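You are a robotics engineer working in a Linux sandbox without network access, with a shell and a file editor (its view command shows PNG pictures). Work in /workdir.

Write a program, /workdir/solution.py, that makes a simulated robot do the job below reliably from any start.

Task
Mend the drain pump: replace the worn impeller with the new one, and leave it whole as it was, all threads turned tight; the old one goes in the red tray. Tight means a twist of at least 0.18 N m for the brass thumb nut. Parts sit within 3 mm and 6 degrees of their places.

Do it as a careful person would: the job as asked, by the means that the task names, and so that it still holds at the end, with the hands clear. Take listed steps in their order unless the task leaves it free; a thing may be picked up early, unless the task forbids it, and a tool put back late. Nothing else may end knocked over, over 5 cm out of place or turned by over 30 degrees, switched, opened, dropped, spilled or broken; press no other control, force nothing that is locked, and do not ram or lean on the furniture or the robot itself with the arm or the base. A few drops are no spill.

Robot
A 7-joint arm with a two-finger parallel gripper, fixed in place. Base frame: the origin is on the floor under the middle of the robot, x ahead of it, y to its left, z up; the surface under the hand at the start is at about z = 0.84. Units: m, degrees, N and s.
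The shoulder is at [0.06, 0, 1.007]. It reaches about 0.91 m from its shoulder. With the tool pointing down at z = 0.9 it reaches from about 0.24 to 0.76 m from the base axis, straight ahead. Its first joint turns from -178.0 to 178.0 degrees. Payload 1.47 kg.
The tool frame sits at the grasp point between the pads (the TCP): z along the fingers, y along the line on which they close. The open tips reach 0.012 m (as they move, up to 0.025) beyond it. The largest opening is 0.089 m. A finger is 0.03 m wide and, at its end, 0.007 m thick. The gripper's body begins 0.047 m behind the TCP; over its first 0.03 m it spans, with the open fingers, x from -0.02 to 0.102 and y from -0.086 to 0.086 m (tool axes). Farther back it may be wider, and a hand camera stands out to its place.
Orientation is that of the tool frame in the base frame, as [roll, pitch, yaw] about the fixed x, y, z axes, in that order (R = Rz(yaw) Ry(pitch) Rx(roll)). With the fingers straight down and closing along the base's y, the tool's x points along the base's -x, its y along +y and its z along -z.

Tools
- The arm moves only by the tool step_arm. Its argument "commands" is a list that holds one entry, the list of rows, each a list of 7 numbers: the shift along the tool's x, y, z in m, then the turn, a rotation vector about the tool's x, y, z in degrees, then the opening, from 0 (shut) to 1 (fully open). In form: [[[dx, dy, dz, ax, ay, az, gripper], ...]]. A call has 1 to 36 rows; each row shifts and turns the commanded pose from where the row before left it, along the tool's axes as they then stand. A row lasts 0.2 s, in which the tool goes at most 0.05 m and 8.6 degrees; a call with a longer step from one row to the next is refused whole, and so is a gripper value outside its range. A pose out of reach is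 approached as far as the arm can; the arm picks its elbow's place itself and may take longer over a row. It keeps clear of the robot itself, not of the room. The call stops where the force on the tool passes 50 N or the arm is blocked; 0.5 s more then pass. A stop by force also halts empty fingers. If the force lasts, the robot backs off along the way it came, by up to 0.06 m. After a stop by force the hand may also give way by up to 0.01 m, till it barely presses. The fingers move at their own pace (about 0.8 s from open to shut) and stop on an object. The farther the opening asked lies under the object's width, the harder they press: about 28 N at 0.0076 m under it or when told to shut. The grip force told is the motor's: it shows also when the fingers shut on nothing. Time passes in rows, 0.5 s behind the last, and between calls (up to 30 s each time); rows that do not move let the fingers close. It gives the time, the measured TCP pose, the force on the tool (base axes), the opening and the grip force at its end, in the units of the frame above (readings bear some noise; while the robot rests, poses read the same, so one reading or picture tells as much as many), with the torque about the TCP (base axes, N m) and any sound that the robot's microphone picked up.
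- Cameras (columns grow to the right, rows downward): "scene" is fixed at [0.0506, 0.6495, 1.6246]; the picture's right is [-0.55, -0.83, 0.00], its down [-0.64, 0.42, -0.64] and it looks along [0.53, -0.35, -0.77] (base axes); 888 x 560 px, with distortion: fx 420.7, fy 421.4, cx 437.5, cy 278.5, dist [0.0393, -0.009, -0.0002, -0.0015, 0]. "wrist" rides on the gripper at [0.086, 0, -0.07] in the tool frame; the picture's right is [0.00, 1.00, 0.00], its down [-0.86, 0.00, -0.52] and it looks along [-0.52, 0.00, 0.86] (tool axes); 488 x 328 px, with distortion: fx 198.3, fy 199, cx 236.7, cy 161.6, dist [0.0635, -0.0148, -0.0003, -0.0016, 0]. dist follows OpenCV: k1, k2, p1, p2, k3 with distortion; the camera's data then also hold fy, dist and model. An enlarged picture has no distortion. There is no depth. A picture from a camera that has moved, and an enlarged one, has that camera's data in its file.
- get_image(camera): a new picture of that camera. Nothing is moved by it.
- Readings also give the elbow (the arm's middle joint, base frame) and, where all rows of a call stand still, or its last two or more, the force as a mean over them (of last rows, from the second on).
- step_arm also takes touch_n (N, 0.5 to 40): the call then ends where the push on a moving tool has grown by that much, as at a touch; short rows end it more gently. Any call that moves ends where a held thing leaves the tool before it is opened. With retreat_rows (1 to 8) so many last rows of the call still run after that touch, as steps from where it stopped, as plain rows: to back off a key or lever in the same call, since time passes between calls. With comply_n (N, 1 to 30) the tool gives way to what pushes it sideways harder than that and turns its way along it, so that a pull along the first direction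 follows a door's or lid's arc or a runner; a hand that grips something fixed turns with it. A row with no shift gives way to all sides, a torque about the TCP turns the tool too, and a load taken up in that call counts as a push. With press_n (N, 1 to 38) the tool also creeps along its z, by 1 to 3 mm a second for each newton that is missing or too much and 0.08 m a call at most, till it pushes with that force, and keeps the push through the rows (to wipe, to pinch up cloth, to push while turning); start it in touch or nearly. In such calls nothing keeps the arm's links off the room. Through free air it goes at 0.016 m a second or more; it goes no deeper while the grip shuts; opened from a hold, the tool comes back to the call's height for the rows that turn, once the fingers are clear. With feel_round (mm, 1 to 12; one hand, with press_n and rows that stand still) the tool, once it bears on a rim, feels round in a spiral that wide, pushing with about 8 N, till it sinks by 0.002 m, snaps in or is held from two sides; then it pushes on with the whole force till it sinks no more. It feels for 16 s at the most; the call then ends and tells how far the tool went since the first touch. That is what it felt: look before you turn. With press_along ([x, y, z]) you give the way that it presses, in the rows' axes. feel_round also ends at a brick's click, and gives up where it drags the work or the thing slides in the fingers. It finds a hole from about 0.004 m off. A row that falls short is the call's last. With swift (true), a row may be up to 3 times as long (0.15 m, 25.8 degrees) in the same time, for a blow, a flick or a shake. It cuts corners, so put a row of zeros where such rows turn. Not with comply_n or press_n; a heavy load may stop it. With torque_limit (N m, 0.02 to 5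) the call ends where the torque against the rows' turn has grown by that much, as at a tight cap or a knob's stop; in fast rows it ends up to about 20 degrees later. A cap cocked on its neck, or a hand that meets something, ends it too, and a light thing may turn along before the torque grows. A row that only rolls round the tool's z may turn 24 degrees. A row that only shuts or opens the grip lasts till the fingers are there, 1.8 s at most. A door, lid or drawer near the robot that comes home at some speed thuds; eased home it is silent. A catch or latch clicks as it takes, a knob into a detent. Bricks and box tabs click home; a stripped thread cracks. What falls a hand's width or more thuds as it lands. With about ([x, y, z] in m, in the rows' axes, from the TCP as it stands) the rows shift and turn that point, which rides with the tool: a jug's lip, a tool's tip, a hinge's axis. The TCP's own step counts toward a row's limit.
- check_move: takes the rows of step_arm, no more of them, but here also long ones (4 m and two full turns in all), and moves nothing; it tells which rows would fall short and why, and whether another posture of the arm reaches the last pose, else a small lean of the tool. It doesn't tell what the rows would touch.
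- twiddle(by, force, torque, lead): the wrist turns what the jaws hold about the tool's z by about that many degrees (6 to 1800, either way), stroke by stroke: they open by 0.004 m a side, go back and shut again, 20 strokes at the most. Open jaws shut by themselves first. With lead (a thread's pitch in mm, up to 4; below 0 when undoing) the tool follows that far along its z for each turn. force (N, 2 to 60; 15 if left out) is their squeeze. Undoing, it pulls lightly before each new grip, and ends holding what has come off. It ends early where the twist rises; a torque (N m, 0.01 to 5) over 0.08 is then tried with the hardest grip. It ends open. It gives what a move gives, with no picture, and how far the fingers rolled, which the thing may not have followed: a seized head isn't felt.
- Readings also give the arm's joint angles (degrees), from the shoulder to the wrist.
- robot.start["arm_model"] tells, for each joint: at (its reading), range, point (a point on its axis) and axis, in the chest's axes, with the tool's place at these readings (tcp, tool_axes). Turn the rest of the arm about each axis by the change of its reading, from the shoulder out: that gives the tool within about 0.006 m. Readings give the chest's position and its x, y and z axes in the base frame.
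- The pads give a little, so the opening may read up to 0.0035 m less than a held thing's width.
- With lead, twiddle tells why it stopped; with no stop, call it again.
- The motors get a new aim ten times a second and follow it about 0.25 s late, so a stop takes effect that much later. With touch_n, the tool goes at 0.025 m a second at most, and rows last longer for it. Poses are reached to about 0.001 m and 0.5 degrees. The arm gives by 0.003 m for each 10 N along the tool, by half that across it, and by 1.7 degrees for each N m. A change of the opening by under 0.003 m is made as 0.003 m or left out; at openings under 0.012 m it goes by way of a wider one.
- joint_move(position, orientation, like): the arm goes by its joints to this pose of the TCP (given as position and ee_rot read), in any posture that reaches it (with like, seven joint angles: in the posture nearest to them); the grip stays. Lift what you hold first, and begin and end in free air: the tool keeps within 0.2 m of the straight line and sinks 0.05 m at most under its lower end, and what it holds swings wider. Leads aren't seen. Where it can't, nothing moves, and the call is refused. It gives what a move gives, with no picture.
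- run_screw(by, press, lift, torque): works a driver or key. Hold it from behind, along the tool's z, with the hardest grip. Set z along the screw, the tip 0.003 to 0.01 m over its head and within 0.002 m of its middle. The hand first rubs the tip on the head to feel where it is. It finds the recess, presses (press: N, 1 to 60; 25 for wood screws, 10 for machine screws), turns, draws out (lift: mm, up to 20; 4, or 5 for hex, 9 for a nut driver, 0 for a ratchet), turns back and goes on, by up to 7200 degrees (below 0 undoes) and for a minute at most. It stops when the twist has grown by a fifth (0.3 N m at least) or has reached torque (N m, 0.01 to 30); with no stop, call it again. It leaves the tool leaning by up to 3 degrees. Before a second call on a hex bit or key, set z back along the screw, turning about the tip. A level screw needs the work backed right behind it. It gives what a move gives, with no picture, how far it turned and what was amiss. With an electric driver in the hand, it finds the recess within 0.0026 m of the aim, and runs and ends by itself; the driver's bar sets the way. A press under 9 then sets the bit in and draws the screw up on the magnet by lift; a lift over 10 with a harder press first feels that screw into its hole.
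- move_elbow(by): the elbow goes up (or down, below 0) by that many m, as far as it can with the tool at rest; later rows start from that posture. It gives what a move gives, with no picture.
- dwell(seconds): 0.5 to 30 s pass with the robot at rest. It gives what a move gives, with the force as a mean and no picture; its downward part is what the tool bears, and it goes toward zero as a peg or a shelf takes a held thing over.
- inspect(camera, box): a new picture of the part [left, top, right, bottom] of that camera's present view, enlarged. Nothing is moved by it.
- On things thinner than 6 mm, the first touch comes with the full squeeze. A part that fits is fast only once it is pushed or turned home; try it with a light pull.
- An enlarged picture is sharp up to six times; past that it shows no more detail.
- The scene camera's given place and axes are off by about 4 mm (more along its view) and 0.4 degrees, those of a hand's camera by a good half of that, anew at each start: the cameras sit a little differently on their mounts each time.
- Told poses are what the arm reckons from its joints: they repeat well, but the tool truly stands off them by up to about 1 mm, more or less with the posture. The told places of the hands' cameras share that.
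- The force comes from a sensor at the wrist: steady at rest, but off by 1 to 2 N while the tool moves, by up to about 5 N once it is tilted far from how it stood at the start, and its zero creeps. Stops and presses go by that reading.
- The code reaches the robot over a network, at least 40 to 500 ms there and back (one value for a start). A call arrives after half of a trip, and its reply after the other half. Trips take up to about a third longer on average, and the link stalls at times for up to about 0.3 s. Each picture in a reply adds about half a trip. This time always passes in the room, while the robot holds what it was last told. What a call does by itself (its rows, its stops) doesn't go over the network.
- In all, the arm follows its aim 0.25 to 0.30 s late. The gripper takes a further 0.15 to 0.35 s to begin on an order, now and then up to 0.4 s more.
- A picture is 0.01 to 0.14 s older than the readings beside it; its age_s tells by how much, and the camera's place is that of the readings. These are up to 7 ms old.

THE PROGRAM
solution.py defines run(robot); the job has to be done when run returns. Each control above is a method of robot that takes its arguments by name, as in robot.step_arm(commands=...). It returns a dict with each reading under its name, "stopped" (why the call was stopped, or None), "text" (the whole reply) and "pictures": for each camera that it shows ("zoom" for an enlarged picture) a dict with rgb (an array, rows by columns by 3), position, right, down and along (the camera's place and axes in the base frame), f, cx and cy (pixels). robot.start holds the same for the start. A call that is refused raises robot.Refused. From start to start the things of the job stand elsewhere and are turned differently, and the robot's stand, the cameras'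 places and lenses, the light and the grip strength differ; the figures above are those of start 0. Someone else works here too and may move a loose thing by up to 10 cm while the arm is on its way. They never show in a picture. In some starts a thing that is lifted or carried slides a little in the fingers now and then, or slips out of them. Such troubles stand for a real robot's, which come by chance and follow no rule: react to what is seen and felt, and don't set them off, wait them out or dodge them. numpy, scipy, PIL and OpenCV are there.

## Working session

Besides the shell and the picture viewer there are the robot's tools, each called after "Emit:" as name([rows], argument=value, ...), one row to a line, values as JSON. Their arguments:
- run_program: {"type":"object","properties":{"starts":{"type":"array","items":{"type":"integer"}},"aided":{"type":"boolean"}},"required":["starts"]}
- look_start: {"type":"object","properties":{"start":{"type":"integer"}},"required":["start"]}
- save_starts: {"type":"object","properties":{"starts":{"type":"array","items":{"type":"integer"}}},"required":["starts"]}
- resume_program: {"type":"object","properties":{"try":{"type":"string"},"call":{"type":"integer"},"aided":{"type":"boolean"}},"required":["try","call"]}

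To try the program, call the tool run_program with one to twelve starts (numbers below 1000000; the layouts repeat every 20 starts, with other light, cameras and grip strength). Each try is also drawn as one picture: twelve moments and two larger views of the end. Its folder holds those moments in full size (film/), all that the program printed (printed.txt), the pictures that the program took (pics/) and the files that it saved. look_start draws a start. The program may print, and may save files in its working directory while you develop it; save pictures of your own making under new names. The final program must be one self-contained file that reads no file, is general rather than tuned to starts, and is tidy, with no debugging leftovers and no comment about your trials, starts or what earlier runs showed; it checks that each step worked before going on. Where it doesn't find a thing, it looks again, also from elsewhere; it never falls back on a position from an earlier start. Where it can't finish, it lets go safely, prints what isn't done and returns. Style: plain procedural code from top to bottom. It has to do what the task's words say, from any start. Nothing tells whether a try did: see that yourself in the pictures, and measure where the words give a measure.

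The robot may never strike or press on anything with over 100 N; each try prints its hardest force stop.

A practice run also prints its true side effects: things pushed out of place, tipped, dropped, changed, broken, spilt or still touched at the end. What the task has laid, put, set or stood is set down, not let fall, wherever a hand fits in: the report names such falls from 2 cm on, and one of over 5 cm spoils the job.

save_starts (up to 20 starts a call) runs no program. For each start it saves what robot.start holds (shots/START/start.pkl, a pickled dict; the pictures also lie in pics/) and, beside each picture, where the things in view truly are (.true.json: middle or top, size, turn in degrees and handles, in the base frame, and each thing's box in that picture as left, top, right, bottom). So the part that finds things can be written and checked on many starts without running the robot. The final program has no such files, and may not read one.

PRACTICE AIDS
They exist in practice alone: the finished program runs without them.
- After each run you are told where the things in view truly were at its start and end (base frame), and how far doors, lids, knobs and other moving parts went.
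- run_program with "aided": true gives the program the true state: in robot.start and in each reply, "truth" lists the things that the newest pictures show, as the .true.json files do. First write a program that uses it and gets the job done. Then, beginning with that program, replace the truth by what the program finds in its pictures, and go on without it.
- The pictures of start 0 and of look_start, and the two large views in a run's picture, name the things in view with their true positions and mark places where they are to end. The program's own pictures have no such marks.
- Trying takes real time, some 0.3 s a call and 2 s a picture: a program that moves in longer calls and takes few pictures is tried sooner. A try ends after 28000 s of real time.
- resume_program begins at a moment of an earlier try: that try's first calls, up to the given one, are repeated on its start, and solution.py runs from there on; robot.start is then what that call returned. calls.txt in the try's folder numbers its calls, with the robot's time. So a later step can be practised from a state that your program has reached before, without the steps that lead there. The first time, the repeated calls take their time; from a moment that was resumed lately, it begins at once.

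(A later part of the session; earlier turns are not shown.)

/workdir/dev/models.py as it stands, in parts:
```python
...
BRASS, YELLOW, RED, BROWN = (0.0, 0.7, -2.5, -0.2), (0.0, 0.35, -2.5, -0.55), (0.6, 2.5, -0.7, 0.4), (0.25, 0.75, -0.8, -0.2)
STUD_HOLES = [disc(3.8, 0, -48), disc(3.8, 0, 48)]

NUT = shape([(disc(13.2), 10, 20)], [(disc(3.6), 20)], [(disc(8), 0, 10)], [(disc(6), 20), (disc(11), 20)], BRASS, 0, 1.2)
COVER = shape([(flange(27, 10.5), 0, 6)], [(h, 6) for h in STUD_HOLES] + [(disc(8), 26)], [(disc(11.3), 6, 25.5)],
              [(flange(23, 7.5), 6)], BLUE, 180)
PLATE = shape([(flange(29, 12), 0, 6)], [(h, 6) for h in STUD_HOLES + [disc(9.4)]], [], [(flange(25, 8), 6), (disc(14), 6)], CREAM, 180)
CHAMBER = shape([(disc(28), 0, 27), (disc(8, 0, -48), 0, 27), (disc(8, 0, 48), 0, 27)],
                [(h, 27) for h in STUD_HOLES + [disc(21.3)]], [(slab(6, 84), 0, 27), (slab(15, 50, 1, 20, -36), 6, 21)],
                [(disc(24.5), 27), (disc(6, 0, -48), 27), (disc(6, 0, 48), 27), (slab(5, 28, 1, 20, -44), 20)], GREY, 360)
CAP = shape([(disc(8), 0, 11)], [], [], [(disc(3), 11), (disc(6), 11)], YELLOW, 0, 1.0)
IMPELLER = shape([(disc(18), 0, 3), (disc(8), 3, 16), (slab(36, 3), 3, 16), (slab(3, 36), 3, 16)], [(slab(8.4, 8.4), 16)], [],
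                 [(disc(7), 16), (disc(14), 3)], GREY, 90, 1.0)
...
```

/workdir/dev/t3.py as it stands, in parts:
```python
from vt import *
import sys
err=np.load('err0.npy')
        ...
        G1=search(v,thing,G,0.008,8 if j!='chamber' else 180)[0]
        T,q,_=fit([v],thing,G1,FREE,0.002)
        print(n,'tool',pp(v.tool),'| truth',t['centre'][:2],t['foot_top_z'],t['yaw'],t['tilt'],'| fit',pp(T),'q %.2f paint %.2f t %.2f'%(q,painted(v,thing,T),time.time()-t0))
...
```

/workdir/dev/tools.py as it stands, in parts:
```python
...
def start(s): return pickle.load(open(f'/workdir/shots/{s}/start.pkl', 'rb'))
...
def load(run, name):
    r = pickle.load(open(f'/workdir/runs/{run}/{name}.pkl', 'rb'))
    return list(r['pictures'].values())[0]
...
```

View /workdir/pics/t.png

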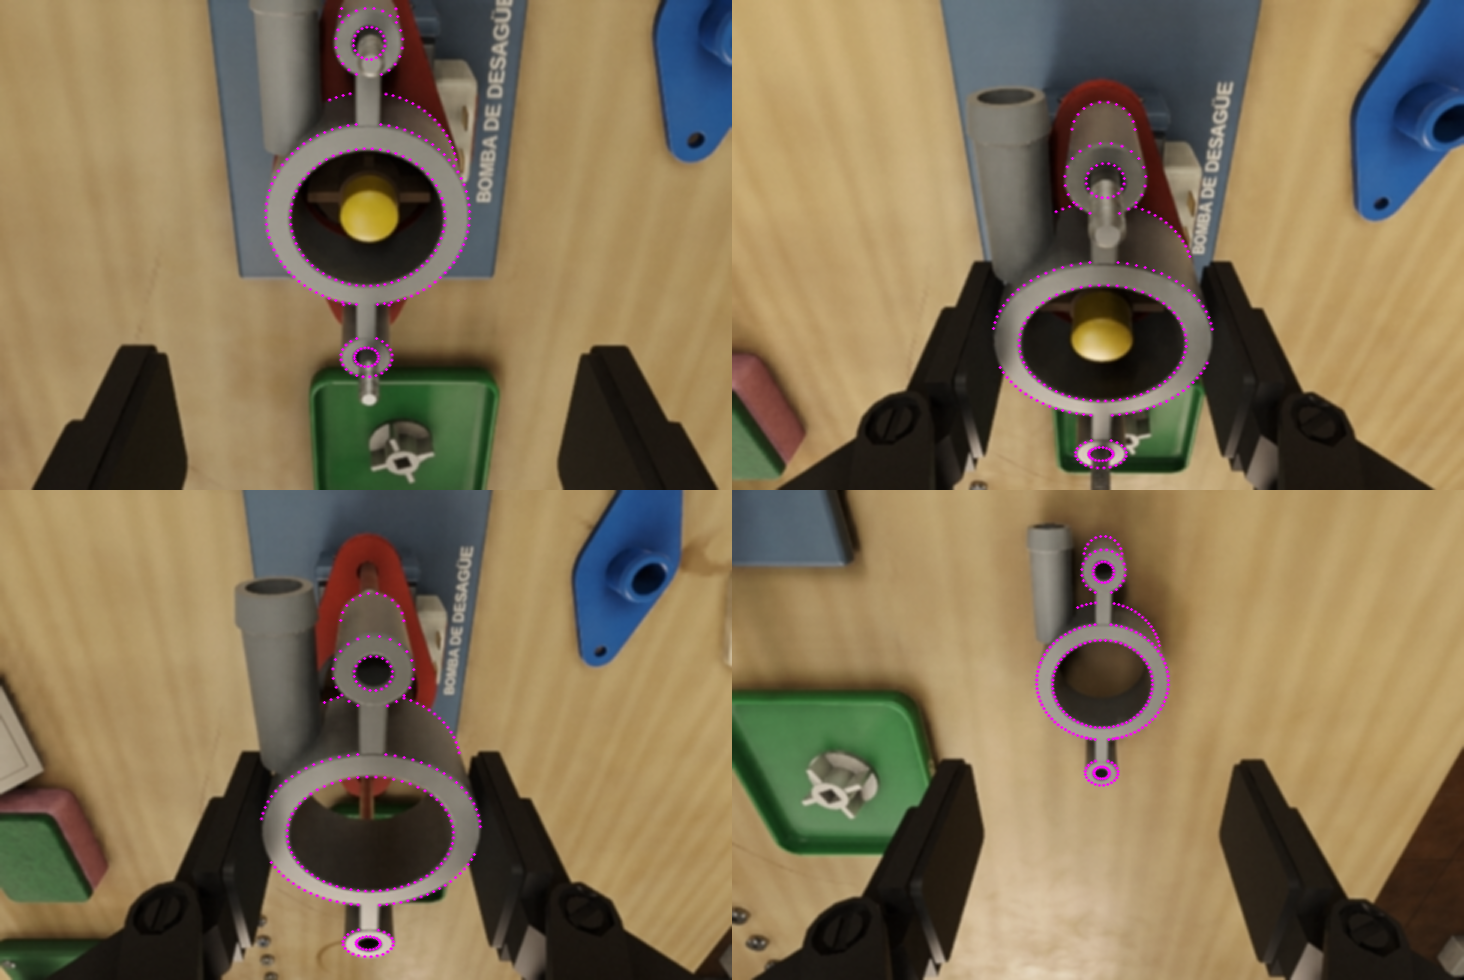

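```bash
cd /workdir/dev; sed -i 's/disc(21.3)/disc(21)/; s/disc(3.8, 0, -48), disc(3.8, 0, 48)/disc(3.6, 0, -48), disc(3.6, 0, 48)/; s/disc(9.4)/disc(9.3)/' models.py; python t3.py cap nut; cp ../pics/t.png ../pics/u.png; python t3.py old new
```

```text
cap_c tool [ 579.2  169.6 1000.2] yaw 89.80 lean 0.14 | truth [0.579, 0.17] [0.973, 0.985] -90.0 0 | fit [579.26 173.16 970.09] yaw -0.00 lean 0.89 q 1.00 paint 0.71 t 0.01
cap_d tool [360.2 -49.5 949.8] yaw 89.70 lean 0.14 | truth [0.359, -0.05] [0.84, 0.852] -90.0 0 | fit [359.13 -48.37 836.78] yaw 0.00 lean 0.94 q 0.96 paint 0.96 t 0.01
  loop 0 z 11.0 n 84 met 0.99 dr,dz [ 0.   -0.06]
  loop 1 z 0.0 n 44 met 1.00 dr,dz [-0.18 -0.17]
n122 tool [ 580.5  121.7 1056.6] yaw -9.70 lean 0.14 | truth [0.58, 0.121] [1.022, 1.042] -11.0 0 | fit [ 579.89  121.09 1022.12] yaw 78.93 lean 0.87 q 0.98 paint 1.00 t 0.01
n218 tool [ 578.9  218.  1056.2] yaw -10.20 lean 0.10 | truth [0.58, 0.218] [1.022, 1.042] -13.0 0 | fit [ 577.96  217.85 1023.28] yaw 76.97 lean 2.11 q 0.95 paint 1.00 t 0.01
  loop 0 z 20.0 n 105 met 0.99 dr,dz [ 0.01 -0.01]
  loop 1 z 10.0 n 52 met 1.00 dr,dz [-0.11 -0.24]
  loop 2 z 20.0 n 40 met 0.88 dr,dz [0.12 0.37]
old_a tool [579.6 170.2 999.4] yaw 90.20 lean 0.22 | truth [0.58, 0.17] [0.921, 0.937] -90.0 0 | fit [579.75 170.7  920.7 ] yaw -0.09 lean 2.01 q 0.77 paint 0.00 t 0.03
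old_c tool [580.3 169.9 998.9] yaw 90.30 lean 0.10 | truth [0.58, 0.17] [0.97, 0.986] -90.0 0 | fit [580.45 170.66 969.75] yaw 0.58 lean 3.87 q 0.74 paint 0.00 t 0.03
old_d tool [542.3 -31.8 949.7] yaw -159.90 lean 0.22 | truth [0.543, -0.032] [0.844, 0.86] 20.0 0 | fit [542.88 -31.77 843.04] yaw 109.67 lean 1.75 q 0.86 paint 0.00 t 0.02
  loop 0 z 3.0 n 236 met 0.87 dr,dz [-0.03  0.22]
  loop 1 z 0.0 n 155 met 0.84 dr,dz [0.1  0.26]
  loop 2 z 16.0 n 120 met 0.61 dr,dz [0.82 0.79]
  loop 3 z 3.0 n 58 met 0.34 dr,dz [ 0.17 -0.  ]
  loop 4 z 16.0 n 129 met 0.86 dr,dz [-0.06 -0.22]
  loop 5 z 3.0 n 63 met 0.81 dr,dz [0.11 0.23]
  loop 6 z 16.0 n 138 met 0.70 dr,dz [ 0.01 -0.53]
  loop 7 z 3.0 n 61 met 0.74 dr,dz [-0.06  0.64]
  loop 8 z 16.0 n 96 met 0.82 dr,dz [0.02 0.57]
new_a tool [558.5 368.7 920.1] yaw 155.20 lean 0.32 | truth [0.56, 0.37] [0.844, 0.86] -70.0 0 | fit [559.43 370.26 844.28] yaw 19.84 lean 1.83 q 0.79 paint 1.00 t 0.03
new_c tool [ 560.   371.1 1019.6] yaw 155.20 lean 0.10 | truth [0.56, 0.371] [0.989, 1.005] -70.0 0 | fit [557.83 371.8  986.76] yaw 20.30 lean 0.51 q 0.73 paint 0.57 t 0.03
new_d tool [580.1 169.4 979.7] yaw 135.00 lean 0.32 | truth [0.58, 0.169] [0.949, 0.966] -90.0 1 | fit [581.08 168.41 951.03] yaw -0.50 lean 1.45 q 0.58 paint 0.81 t 0.03
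  loop 0 z 3.0 n 210 met 0.76 dr,dz [0.03 0.14]
  loop 1 z 0.0 n 136 met 0.90 dr,dz [0.11 0.42]
  loop 2 z 16.0 n 120 met 0.51 dr,dz [0.66 0.43]
  loop 3 z 3.0 n 30 met 0.57 dr,dz [1.67 1.33]
  loop 4 z 16.0 n 134 met 0.89 dr,dz [-0.03 -0.13]
  loop 5 z 3.0 n 59 met 0.56 dr,dz [0.43 1.29]
  loop 6 z 16.0 n 134 met 0.79 dr,dz [-0.09 -0.25]
  loop 7 z 3.0 n 60 met 0.83 dr,dz [0.21 0.54]
  loop 8 z 16.0 n 96 met 0.76 dr,dz [0.02 0.69]
```

View /workdir/pics/u.png

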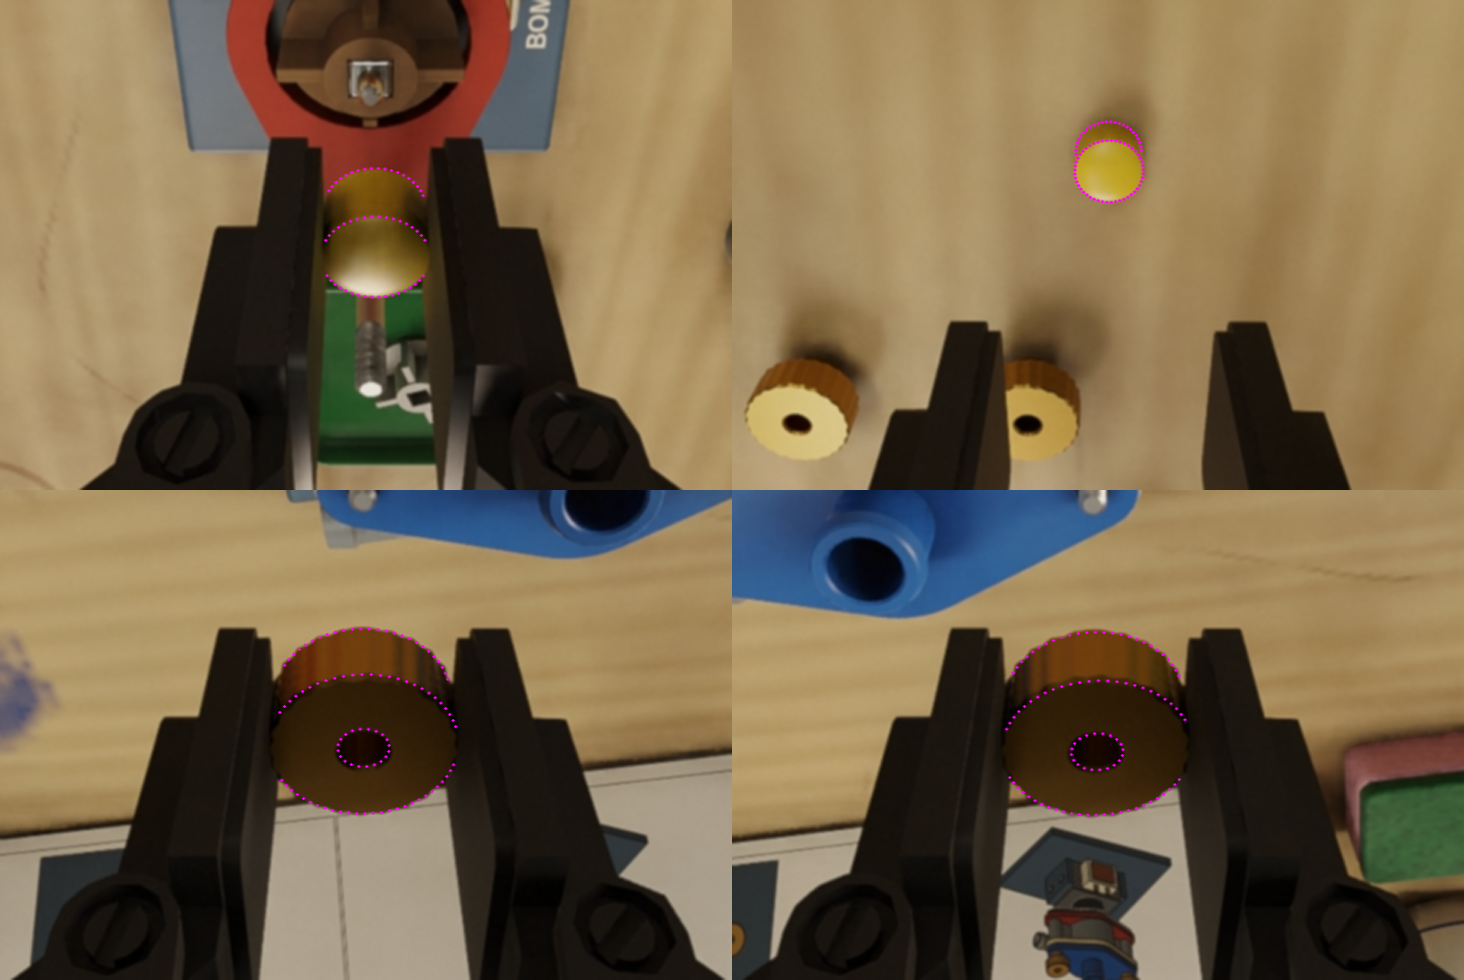

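View /workdir/pics/t.png

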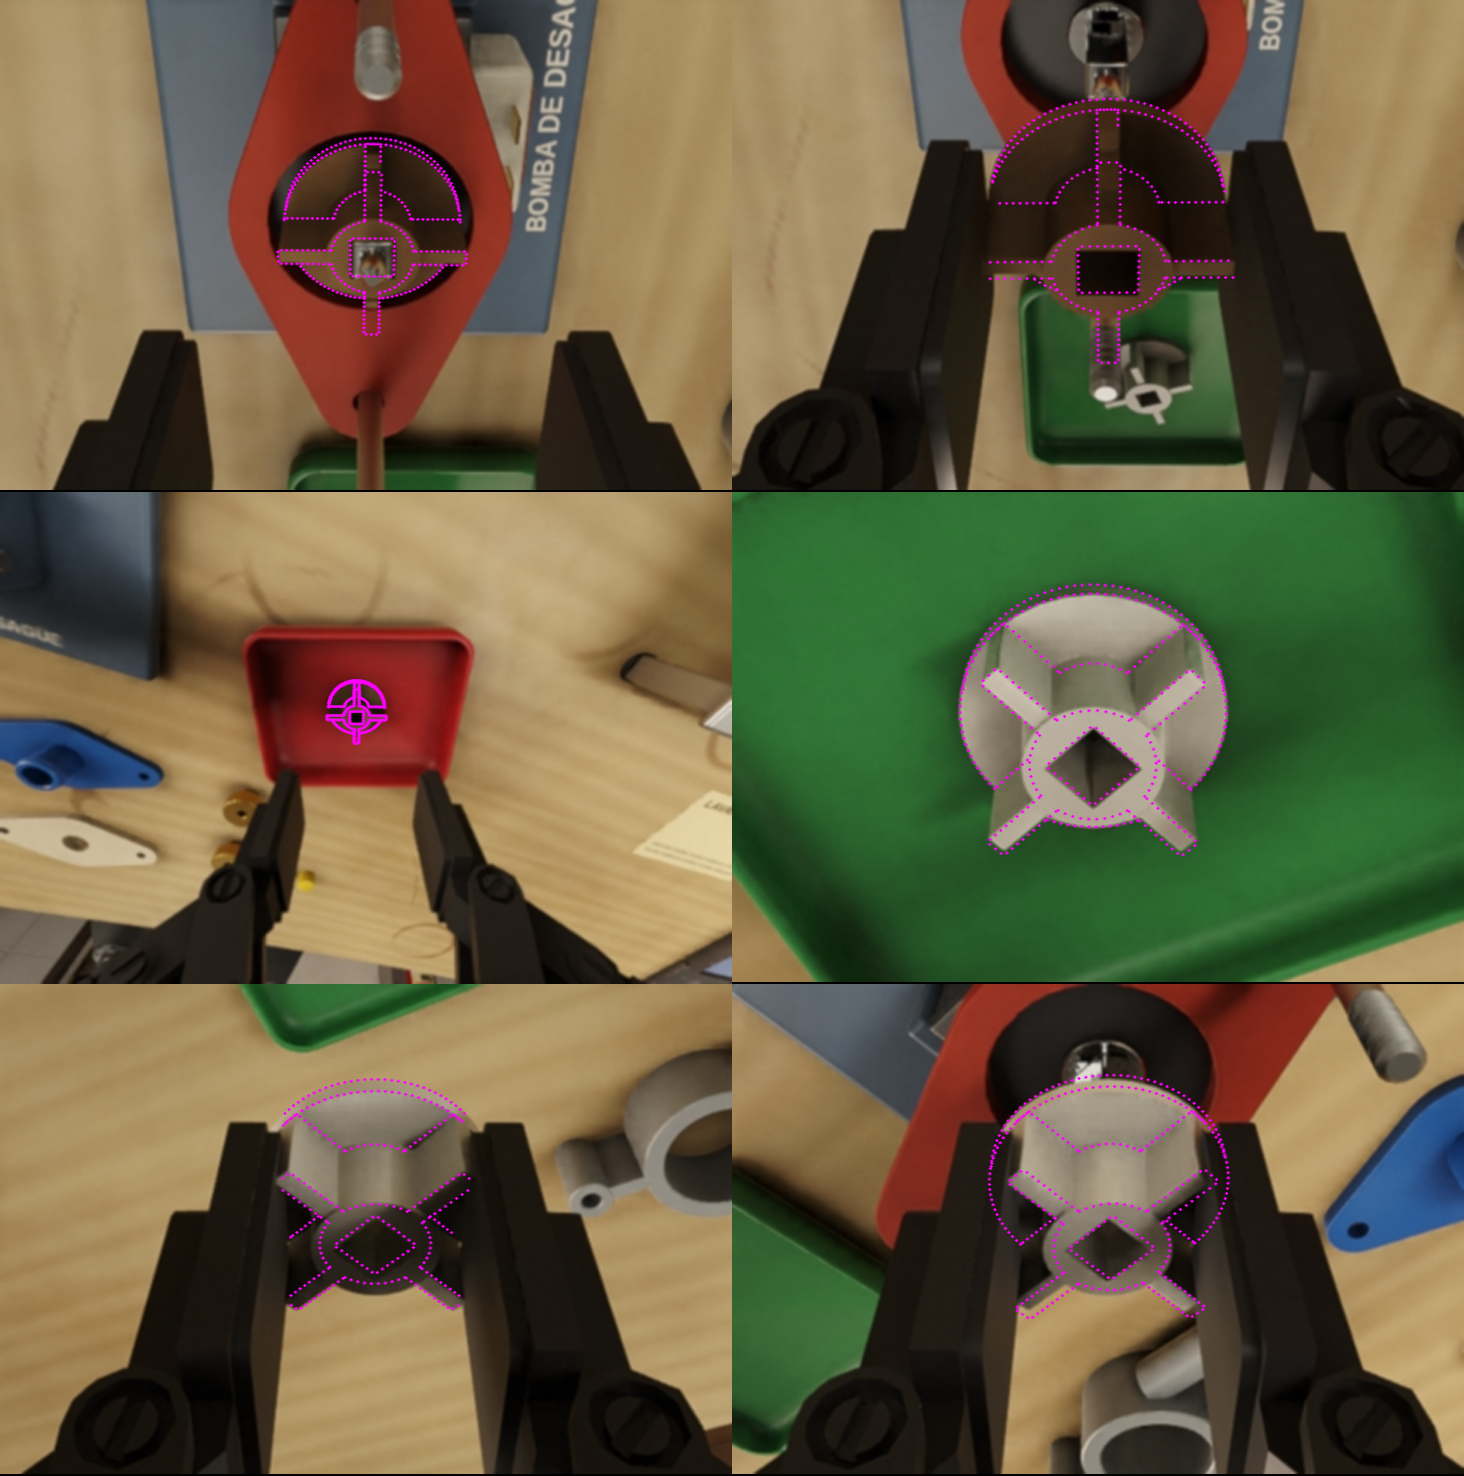

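```bash
cd /workdir/dev; sed -i 's/(disc(8), 3, 16)/(disc(9), 3, 16)/' models.py; sed -i 's/fit(\[v\],thing,G1,FREE,0.002)/fit([v],thing,G1,eval(os.environ.get("FR","FREE")),0.002)/; s/^import sys/import sys,os/' t3.py; FR=LEVEL python t3.py cap nut old new | cut -c1-200
```

```text
cap_c tool [ 579.2  169.6 1000.2] yaw 89.80 lean 0.14 | truth [0.579, 0.17] [0.973, 0.985] -90.0 0 | fit [579.68 170.3  972.91] yaw -0.00 lean 0.00 q 0.83 paint 0.71 t 0.01
cap_d tool [360.2 -49.5 949.8] yaw 89.70 lean 0.14 | truth [0.359, -0.05] [0.84, 0.852] -90.0 0 | fit [359.02 -50.1  839.96] yaw 0.00 lean 0.00 q 0.77 paint 0.95 t 0.01
  loop 0 z 11.0 n 84 met 0.98 dr,dz [-0.05 -0.14]
  loop 1 z 0.0 n 44 met 0.93 dr,dz [-0.13  0.52]
n122 tool [ 580.5  121.7 1056.6] yaw -9.70 lean 0.14 | truth [0.58, 0.121] [1.022, 1.042] -11.0 0 | fit [ 579.69  121.28 1022.14] yaw 78.95 lean 0.01 q 0.98 paint 1.00 t 0.01
n218 tool [ 578.9  218.  1056.2] yaw -10.20 lean 0.10 | truth [0.58, 0.218] [1.022, 1.042] -13.0 0 | fit [ 579.16  218.01 1022.22] yaw 77.02 lean 0.01 q 0.95 paint 1.00 t 0.01
  loop 0 z 20.0 n 105 met 0.94 dr,dz [ 0.18 -0.02]
  loop 1 z 10.0 n 52 met 1.00 dr,dz [-0.02 -0.02]
  loop 2 z 20.0 n 40 met 0.82 dr,dz [-0.2  0. ]
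old_a tool [579.6 170.2 999.4] yaw 90.20 lean 0.22 | truth [0.58, 0.17] [0.921, 0.937] -90.0 0 | fit [579.77 170.26 921.25] yaw 0.10 lean 0.01 q 0.83 paint 0.00 t 0.03
old_c tool [580.3 169.9 998.9] yaw 90.30 lean 0.10 | truth [0.58, 0.17] [0.97, 0.986] -90.0 0 | fit [580.5  169.74 970.22] yaw 0.33 lean 0.01 q 0.83 paint 0.00 t 0.03
old_d tool [542.3 -31.8 949.7] yaw -159.90 lean 0.22 | truth [0.543, -0.032] [0.844, 0.86] 20.0 0 | fit [543.4  -31.52 843.98] yaw 109.68 lean 0.00 q 0.95 paint 0.00 t 0.02
  loop 0 z 3.0 n 222 met 0.91 dr,dz [0.11 0.23]
  loop 1 z 0.0 n 156 met 0.83 dr,dz [-0.1  -0.25]
  loop 2 z 16.0 n 144 met 0.97 dr,dz [0.1  0.05]
  loop 3 z 3.0 n 69 met 0.72 dr,dz [0.44 0.4 ]
  loop 4 z 16.0 n 118 met 0.88 dr,dz [-0.   -0.87]
  loop 5 z 3.0 n 57 met 0.89 dr,dz [0.15 0.39]
  loop 6 z 16.0 n 126 met 0.64 dr,dz [-0.02  0.25]
  loop 7 z 3.0 n 48 met 0.75 dr,dz [-0.05  0.22]
  loop 8 z 16.0 n 96 met 0.83 dr,dz [0.07 0.03]
new_a tool [558.5 368.7 920.1] yaw 155.20 lean 0.32 | truth [0.56, 0.37] [0.844, 0.86] -70.0 0 | fit [559.74 370.13 844.56] yaw 18.31 lean 0.01 q 0.82 paint 1.00 t 0.03
new_c tool [ 560.   371.1 1019.6] yaw 155.20 lean 0.10 | truth [0.56, 0.371] [0.989, 1.005] -70.0 0 | fit [559.25 371.16 989.37] yaw 20.29 lean 0.00 q 0.80 paint 0.65 t 0.03
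new_d tool [580.1 169.4 979.7] yaw 135.00 lean 0.32 | truth [0.58, 0.169] [0.949, 0.966] -90.0 1 | fit [580.22 169.75 949.47] yaw -1.81 lean 0.00 q 0.81 paint 0.82 t 0.03
  loop 0 z 3.0 n 201 met 0.86 dr,dz [0.1  0.17]
  loop 1 z 0.0 n 136 met 0.99 dr,dz [ 0.02 -0.07]
  loop 2 z 16.0 n 144 met 0.97 dr,dz [0.06 0.15]
  loop 3 z 3.0 n 36 met 0.78 dr,dz [0.44 0.55]
  loop 4 z 16.0 n 122 met 0.70 dr,dz [ 0.03 -0.64]
  loop 5 z 3.0 n 50 met 0.56 dr,dz [-0.05 -0.02]
  loop 6 z 16.0 n 122 met 0.66 dr,dz [ 0.   -0.59]
  loop 7 z 3.0 n 53 met 0.79 dr,dz [0.59 1.12]
  loop 8 z 16.0 n 96 met 1.00 dr,dz [0.09 0.19]
```

```bash
cd /workdir/dev; sed -i 's/(slab(36, 3), 3, 16), (slab(3, 36), 3, 16)\], \[(slab(8.4, 8.4), 16)\]/(slab(36, 3), 3, 15), (slab(3, 36), 3, 15)], [(slab(8.5, 8.5), 16)]/; s/CAP = shape(\[(disc(8), 0, 11)\]/CAP = shape([(disc(7.9), 0.4, 10.8)]/; s/NUT = shape(\[(disc(13.2), 10, 20)\], \[(disc(3.6), 20)\]/NUT = shape([(disc(13.25), 10, 20)], [(disc(3.5), 20)]/' models.py;  FR=LEVEL python t3.py cap nut old new | cut -c1-200;  python t3.py cap nut new | cut -c1-200 | grep -v loop
```

```text
cap_c tool [ 579.2  169.6 1000.2] yaw 89.80 lean 0.14 | truth [0.579, 0.17] [0.973, 0.985] -90.0 0 | fit [579.36 170.37 972.9 ] yaw 0.01 lean 0.00 q 1.00 paint 0.70 t 0.01
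cap_d tool [360.2 -49.5 949.8] yaw 89.70 lean 0.14 | truth [0.359, -0.05] [0.84, 0.852] -90.0 0 | fit [359.15 -50.05 839.96] yaw -0.00 lean 0.00 q 0.93 paint 0.95 t 0.01
  loop 0 z 10.8 n 84 met 0.99 dr,dz [-0.03 -0.08]
  loop 1 z 0.4 n 44 met 1.00 dr,dz [-0.25 -0.24]
n122 tool [ 580.5  121.7 1056.6] yaw -9.70 lean 0.14 | truth [0.58, 0.121] [1.022, 1.042] -11.0 0 | fit [ 579.78  121.27 1022.06] yaw 78.95 lean 0.01 q 0.96 paint 1.00 t 0.01
n218 tool [ 578.9  218.  1056.2] yaw -10.20 lean 0.10 | truth [0.58, 0.218] [1.022, 1.042] -13.0 0 | fit [ 579.2   217.93 1022.18] yaw 77.01 lean 0.01 q 0.97 paint 1.00 t 0.01
  loop 0 z 20.0 n 102 met 0.95 dr,dz [ 0.14 -0.02]
  loop 1 z 10.0 n 51 met 1.00 dr,dz [-0.07 -0.06]
  loop 2 z 20.0 n 40 met 0.82 dr,dz [-0.13 -0.03]
old_a tool [579.6 170.2 999.4] yaw 90.20 lean 0.22 | truth [0.58, 0.17] [0.921, 0.937] -90.0 0 | fit [579.77 170.26 921.32] yaw -0.11 lean 0.01 q 0.89 paint 0.00 t 0.03
old_c tool [580.3 169.9 998.9] yaw 90.30 lean 0.10 | truth [0.58, 0.17] [0.97, 0.986] -90.0 0 | fit [580.52 169.73 970.25] yaw 0.14 lean 0.01 q 0.91 paint 0.00 t 0.03
old_d tool [542.3 -31.8 949.7] yaw -159.90 lean 0.22 | truth [0.543, -0.032] [0.844, 0.86] 20.0 0 | fit [543.33 -31.57 843.98] yaw 109.69 lean 0.00 q 0.93 paint 0.00 t 0.03
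  loop 0 z 3.0 n 228 met 0.91 dr,dz [0.1  0.18]
  loop 1 z 0.0 n 156 met 0.85 dr,dz [-0.1  -0.28]
  loop 2 z 16.0 n 168 met 0.96 dr,dz [0.09 0.01]
  loop 3 z 3.0 n 69 met 0.72 dr,dz [0.46 0.44]
  loop 4 z 15.0 n 118 met 0.93 dr,dz [-0.03  0.03]
  loop 5 z 3.0 n 57 met 0.88 dr,dz [0.14 0.35]
  loop 6 z 15.0 n 120 met 0.68 dr,dz [-0.05 -0.06]
  loop 7 z 3.0 n 47 met 0.72 dr,dz [-0.03  0.21]
  loop 8 z 16.0 n 96 met 0.85 dr,dz [0.02 0.01]
new_a tool [558.5 368.7 920.1] yaw 155.20 lean 0.32 | truth [0.56, 0.37] [0.844, 0.86] -70.0 0 | fit [559.73 370.14 844.61] yaw 19.87 lean 0.02 q 0.95 paint 1.00 t 0.03
new_c tool [ 560.   371.1 1019.6] yaw 155.20 lean 0.10 | truth [0.56, 0.371] [0.989, 1.005] -70.0 0 | fit [559.24 371.18 989.38] yaw 19.97 lean 0.01 q 0.95 paint 0.65 t 0.03
new_d tool [580.1 169.4 979.7] yaw 135.00 lean 0.32 | truth [0.58, 0.169] [0.949, 0.966] -90.0 1 | fit [580.21 169.77 949.53] yaw -0.27 lean 0.01 q 0.91 paint 0.83 t 0.03
  loop 0 z 3.0 n 201 met 0.88 dr,dz [0.1  0.11]
  loop 1 z 0.0 n 136 met 0.97 dr,dz [ 0.01 -0.14]
  loop 2 z 16.0 n 168 met 0.95 dr,dz [0.06 0.09]
  loop 3 z 3.0 n 36 met 0.78 dr,dz [0.42 0.46]
  loop 4 z 15.0 n 117 met 0.98 dr,dz [-0.02 -0.  ]
  loop 5 z 3.0 n 51 met 0.73 dr,dz [-0.3  -0.52]
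  loop 6 z 15.0 n 117 met 0.95 dr,dz [-0.06 -0.07]
  loop 7 z 3.0 n 53 met 0.81 dr,dz [-0.02  0.21]
  loop 8 z 16.0 n 96 met 1.00 dr,dz [0.04 0.13]
cap_c tool [ 579.2  169.6 1000.2] yaw 89.80 lean 0.14 | truth [0.579, 0.17] [0.973, 0.985] -90.0 0 | fit [579.25 170.95 972.31] yaw 0.01 lean 0.55 q 1.00 paint 0.70 t 0.01
cap_d tool [360.2 -49.5 949.8] yaw 89.70 lean 0.14 | truth [0.359, -0.05] [0.84, 0.852] -90.0 0 | fit [359.18 -49.27 838.53] yaw 0.00 lean 0.57 q 0.97 paint 0.95 t 0.01
n122 tool [ 580.5  121.7 1056.6] yaw -9.70 lean 0.14 | truth [0.58, 0.121] [1.022, 1.042] -11.0 0 | fit [ 580.11  121.08 1021.89] yaw 78.95 lean 0.83 q 0.96 paint 1.00 t 0.02
n218 tool [ 578.9  218.  1056.2] yaw -10.20 lean 0.10 | truth [0.58, 0.218] [1.022, 1.042] -13.0 0 | fit [ 579.36  217.78 1022.22] yaw 77.10 lean 1.05 q 0.96 paint 1.00 t 0.03
new_a tool [558.5 368.7 920.1] yaw 155.20 lean 0.32 | truth [0.56, 0.37] [0.844, 0.86] -70.0 0 | fit [559.93 370.03 845.14] yaw 19.88 lean 0.41 q 0.96 paint 1.00 t 0.03
new_c tool [ 560.   371.1 1019.6] yaw 155.20 lean 0.10 | truth [0.56, 0.371] [0.989, 1.005] -70.0 0 | fit [559.61 370.92 989.74] yaw 20.12 lean 0.61 q 0.94 paint 0.65 t 0.03
new_d tool [580.1 169.4 979.7] yaw 135.00 lean 0.32 | truth [0.58, 0.169] [0.949, 0.966] -90.0 1 | fit [580.69 169.09 950.2 ] yaw -0.38 lean 1.13 q 0.89 paint 0.82 t 0.03
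```

```bash
cd /workdir/dev; python - <<'E'
from tools import *
for n in ('v0','v1','v2'):
    r=pickle.load(open(f'/workdir/runs/008_start13/{n}.pkl','rb'))
    print(r['p'],[ (t['centre'],t['yaw']) for t in r.get('truth',[]) if 'motor' in t['name']])
for s in range(20):
    r=start(s); print(s,r['position'],r['ee_rot'],r['chest position'],r['chest axes'][2], r['grip_width'])
print(r.keys())
E
cat ../runs/008_start13/calls.txt | head -20
```

```text
[0.5803 0.0698 1.1602] [([0.63, 0.07, 0.905], -90.0)]
[0.6291 0.07   1.0496] [([0.63, 0.07, 0.905], -90.0)]
[0.6295 0.0705 1.0495] [([0.63, 0.07, 0.905], -90.0)]
0 [0.4652, -0.1624, 1.1401] [-180.0, 0.0, -179.9] [0.0001, 0.0002, 1.0072] [0.0, 0.0, 1.0] 0.0887
1 [0.3125, 0.2309, 1.2235] [-180.0, 0.1, 180.0] [-0.0001, 0.0001, 1.0069] [0.0, 0.0, 1.0] 0.0888
2 [0.4599, 0.0497, 1.1533] [180.0, 0.0, -180.0] [0.0001, 0.0, 1.0069] [0.0, 0.0, 1.0] 0.0889
3 [0.3899, -0.0391, 1.2373] [180.0, 0.1, -180.0] [-0.0002, 0.0001, 1.007] [0.0, 0.0, 1.0] 0.0888
4 [0.3819, -0.0872, 1.2276] [-179.9, 0.0, -179.9] [-0.0002, 0.0, 1.0069] [0.0, 0.0, 1.0] 0.0887
5 [0.481, -0.0948, 1.1864] [-179.9, -0.1, -180.0] [-0.0, 0.0001, 1.0072] [0.0, 0.0, 1.0] 0.0888
6 [0.3587, 0.2703, 1.1399] [-180.0, 0.0, -179.9] [0.0001, 0.0, 1.0071] [0.0, 0.0, 1.0] 0.0887
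7 [0.3369, 0.1781, 1.2254] [180.0, 0.0, -179.9] [-0.0001, -0.0002, 1.007] [0.0, 0.0, 1.0] 0.0887
8 [0.383, 0.2601, 1.2026] [-180.0, 0.0, 180.0] [-0.0001, -0.0, 1.0071] [0.0, 0.0, 1.0] 0.0889
9 [0.4364, -0.1528, 1.157] [179.9, 0.0, 180.0] [0.0001, 0.0001, 1.0069] [0.0, 0.0, 1.0] 0.089
10 [0.3538, -0.0538, 1.2364] [180.0, -0.1, -179.8] [0.0001, -0.0, 1.007] [0.0, 0.0, 1.0] 0.0887
11 [0.4131, 0.0303, 1.2369] [-180.0, 0.0, -179.9] [0.0, 0.0001, 1.007] [0.0, 0.0, 1.0] 0.0888
12 [0.4351, -0.1286, 1.1764] [-180.0, 0.0, 180.0] [-0.0001, -0.0001, 1.0069] [0.0, 0.0, 1.0] 0.0888
13 [0.3599, 0.0158, 1.2084] [179.8, 0.0, 179.7] [-0.0, -0.0, 1.0071] [0.0, 0.0, 1.0] 0.0888
14 [0.1967, 0.3385, 1.2306] [179.9, 0.0, -179.9] [-0.0, 0.0, 1.007] [0.0, 0.0, 1.0] 0.0888
15 [0.3903, -0.0371, 1.2103] [-179.9, -0.1, -179.9] [-0.0001, -0.0003, 1.007] [0.0, 0.0, 1.0] 0.0888
16 [0.3822, -0.0117, 1.1377] [-179.9, 0.0, 180.0] [-0.0, 0.0001, 1.007] [0.0, 0.0, 1.0] 0.0888
17 [0.3377, -0.1394, 1.2372] [-180.0, 0.0, 180.0] [0.0001, -0.0, 1.007] [0.0, 0.0, 1.0] 0.0888
18 [0.3045, 0.0991, 1.1902] [179.9, 0.0, -180.0] [-0.0001, -0.0002, 1.0071] [0.0, 0.0, 1.0] 0.0889
19 [0.3241, -0.2771, 1.2224] [180.0, 0.0, -179.9] [0.0, -0.0002, 1.007] [0.0, 0.0, 1.0] 0.0889
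dict_keys(['stopped', 'text', 'time', 'position', 'ee_rot', 'wrist_force', 'torque', 'grip_width', 'gripper_force', 'joint angles', 'elbow', 'chest position', 'chest axes', 'pictures', 'arm_model'])
1 3.6 s joint_move
2 3.7 s get_image
3 6.8 s step_arm
4 6.9 s inspect
5 12.2 s step_arm
6 12.3 s inspect
7 13.1 s step_arm
8 14.0 s step_arm
9 14.8 s step_arm
10 15.6 s step_arm
11 16.4 s step_arm
12 17.2 s step_arm
13 18.1 s step_arm
14 18.9 s step_arm
15 19.7 s step_arm
16 20.5 s step_arm
17 21.4 s step_arm
18 22.2 s step_arm
19 23.0 s step_arm
20 23.9 s step_arm
```

```bash
cd /workdir; ls runs/010_start0/pics | head; cat runs/010_start0/pics/$(ls runs/010_start0/pics | grep json | head -1) | head -c 900; echo; df -h /workdir | tail -1; sed -n '/^def run/,$p' runs/010_start0/solution.py | head -70; tail -5 runs/010_start0/calls.txt; cat runs/011_start0/printed.txt | cut -c1-220 | tail -32
```

```text
216_zoom.json
216_zoom.png
224_zoom.json
224_zoom.png
229_zoom.json
229_zoom.png
246_zoom.json
246_zoom.png
254_wrist.json
254_wrist.png
{"position": [0.5782, 0.0842, 1.0705], "right": [-1.0, 0.0035, -0.0014], "down": [0.0022, 0.8574, 0.5146], "along": [0.003, 0.5146, -0.8574], "f": 551.1, "cx": 242.8, "cy": 32.1, "age_s": 0.044}
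/dev/vda        252G  1.6G   80G   2% /
def run(robot):
    begin(robot)
    c = [0.58, 0.17]
    grip(0.03)
    move([*c, 1.0], 90)
    settle([*c, 0.9395 + tip(0.016)], 90); show('cap')
    grip(0); show('shut')
    for i in range(6):
        move(st.cp + [0, 0, 0.002], 90, step_=0.002); show('pull')
        if i > 1 and st.r['wrist_force'][2] > -1.5: break
    move([*c, 1.0], 90, step_=0.004, touch_n=20); show('lift')
    things(['cap'], name='cap_c', box=[177, 150, 297, 270])
    put([0.36, -0.05], 90, 0.84 + 0.0015 + 0.025, 0.03, high=1.02)
    things(['cap'], name='cap_d', box=[177, 105, 297, 225])
    move([0.36, -0.05, 1.02])
    grip(0.05)
    move([*c, 1.02], 90)
    move([*c, 1.0], 90)
    things(['imp'], name='old_a', box=[177, 105, 297, 225])
    settle([*c, 0.926 + tip(0.034)], 90); show('imp')
    grip(0); show('shut')
    for i in range(6):
        move(st.cp + [0, 0, 0.002], 90, step_=0.002); show('pull')
        if i > 1 and st.r['wrist_force'][2] > -1.5: break
    move([*c, 1.0], 90, step_=0.004, touch_n=20); show('lift')
    things(['imp'], name='old_c', box=[177, 150, 297, 270])
    put([0.543, -0.032], 200, 0.844 + 0.005 + 0.025, 0.046, high=1.02)
    things(['imp'], name='old_d')
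    move([0.543, -0.032, 1.02])
    grip(0.089)
    for h in (180, 90):
        move([*c, 1.02], h)
        move([*c, 0.99], h)
        things([], name=f'shaft{h}', box=[197, 125, 277, 205])
    move([*c, 1.02])
    move([0.56, 0.37, 1.02], 155)
    move([0.56, 0.37, 0.92], 155)
    things(['imp'], name='new_a', box=[197, 125, 277, 205])
    grip(0.046)
    settle([0.56, 0.37, 0.844 + 0.005 + tip(0.026)], 155); show('new')
    grip(0); show('shut')
    move([0.56, 0.37, 1.02], 155)
    things(['new'], name='new_c', box=[177, 150, 297, 270])
    move([*c, 1.02], 135)
    settle([*c, 0.98], 135)
    things(['new'], name='new_d', box=[177, 150, 297, 270])
244 373.8 s step_arm
245 374.7 s step_arm
246 375.6 s step_arm
247 376.6 s step_arm
248 376.8 s inspect
chamber off 0,0,0 left -0.1 p [ 5.000e-01 -4.000e-01  9.542e+02] h 90.0 F [-0.6, 0.0, 0.9] w 0.056 []
chamber off 1,0,0 left -0.2 p [ 6.000e-01 -2.000e-01  9.541e+02] h 90.0 F [-0.9, 0.1, 1.0] w 0.056 []
chamber off 2,0,0 left 43.9 p [ 1.100e+00 -4.000e-01  9.982e+02] h 89.9 F [-1.2, -0.3, 0.2] w 0.056 []
chamber off 0,1,0 left 17.6 p [1.000e-01 2.000e-01 9.719e+02] h 90.0 F [-0.7, -0.5, -0.3] w 0.056 []
chamber off 0,-2,0 left 33.5 p [-2.000e-01 -1.200e+00  9.878e+02] h 90.0 F [-0.5, 1.3, -0.7] w 0.056 []
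chamber off 0,0,1 left -0.3 p [ 0.00e+00 -3.00e-01  9.54e+02] h 91.0 F [-0.3, -0.3, 1.0] w 0.056 []
chamber off 0,0,2 left 44.2 p [ 2.000e-01 -6.000e-01  9.985e+02] h 91.9 F [-0.7, -0.3, 0.8] w 0.056 []
chamber in -0.1 p [-1.000e-01  3.000e-01  9.542e+02] h 90.1 F [-2.1, 0.4, 3.9] w 0.056 []
       grey pump chamber [0.58, 0.168, 0.937] [0.117, 0.056, 0.027] -90.0 0 [0.924, 0.951]
take p [-229.8  -30.5  862.8] h 90.1 F [-0.6, 0.1, 0.5] w 0.058 []
plate off 0,0,0 left 1.1 p [-2.000e-01 -4.000e-01  9.741e+02] h 90.1 F [-0.7, 0.0, 1.0] w 0.058 []
plate off 1,0,0 left 1.1 p [3.000e-01 3.000e-01 9.741e+02] h 90.1 F [-0.4, 0.3, 1.0] w 0.058 []
plate off 2,0,0 left 18.0 p [1.30e+00 1.00e-01 9.91e+02] h 89.6 F [-1.1, 0.3, 0.6] w 0.058 []
plate off 0,1,0 left 0.9 p [-5.000e-01  8.000e-01  9.739e+02] h 90.1 F [-0.8, 0.1, 1.0] w 0.058 []
plate off 0,-2,0 left 10.9 p [-1.000e-01 -9.000e-01  9.839e+02] h 89.9 F [-0.3, 1.0, 0.0] w 0.058 []
plate off 0,0,1 left 0.9 p [-1.000e-01 -5.000e-01  9.739e+02] h 90.9 F [-0.6, 0.2, 1.0] w 0.058 []
plate off 0,0,2 left 17.6 p [6.000e-01 1.000e-01 9.906e+02] h 91.7 F [-0.6, 0.1, 0.6] w 0.058 []
plate in 1.0 p [2.00e-01 1.00e-01 9.74e+02] h 90.0 F [-0.7, 0.2, 1.1] w 0.058 []
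       cream wear plate [0.58, 0.17, 0.954] [0.12, 0.058, 0.006] -90.0 0 [0.951, 0.957]
take p [-140.1  -30.3  875.1] h 90.1 F [-0.6, 0.3, 0.5] w 0.022 []
cover off 0,0,0 left -0.1 p [-2.00e-01 -4.00e-01  9.92e+02] h 90.0 F [-0.6, 0.4, 1.2] w 0.022 []
cover off 1,0,0 left 0.0 p [ 5.000e-01 -2.000e-01  9.921e+02] h 90.0 F [-0.7, 0.3, 1.0] w 0.022 []
cover off 2,0,0 left 11.3 p [ 1.9000e+00 -1.0000e-01  1.0034e+03] h 90.0 F [-1.0, 0.1, 0.8] w 0.022 []
cover off 0,1,0 left 0.0 p [6.000e-01 6.000e-01 9.921e+02] h 90.1 F [-0.7, 0.2, 0.9] w 0.022 []
cover off 0,-2,0 left 10.9 p [   0.    -1.1 1003. ] h 90.1 F [-0.6, 0.6, 0.7] w 0.022 []
cover off 0,0,1 left -0.2 p [-3.000e-01  0.000e+00  9.919e+02] h 90.9 F [-0.3, 0.3, 1.3] w 0.022 []
cover off 0,0,2 left 11.3 p [-1.0000e-01 -1.0000e-01  1.0034e+03] h 92.1 F [-0.6, 0.2, 1.4] w 0.022 []
cover in -0.2 p [0.000e+00 1.000e-01 9.919e+02] h 89.9 F [-0.6, 0.6, 3.8] w 0.022 []
       blue pump cover [0.58, 0.17, 0.97] [0.117, 0.054, 0.026] -90.0 0 [0.957, 0.983]
take p [-139.2 -150.7  874.9] h 179.9 F [-0.4, 0.2, 0.8] w 0.0268 []
       brass thumb nut [0.38, 0.02, 0.85] [0.027, 0.027, 0.02] 177.0 0 [0.84, 0.86]
       brass thumb nut [0.58, 0.123, 0.984] [0.027, 0.027, 0.02] -31.0 0 [0.974, 0.994]
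```

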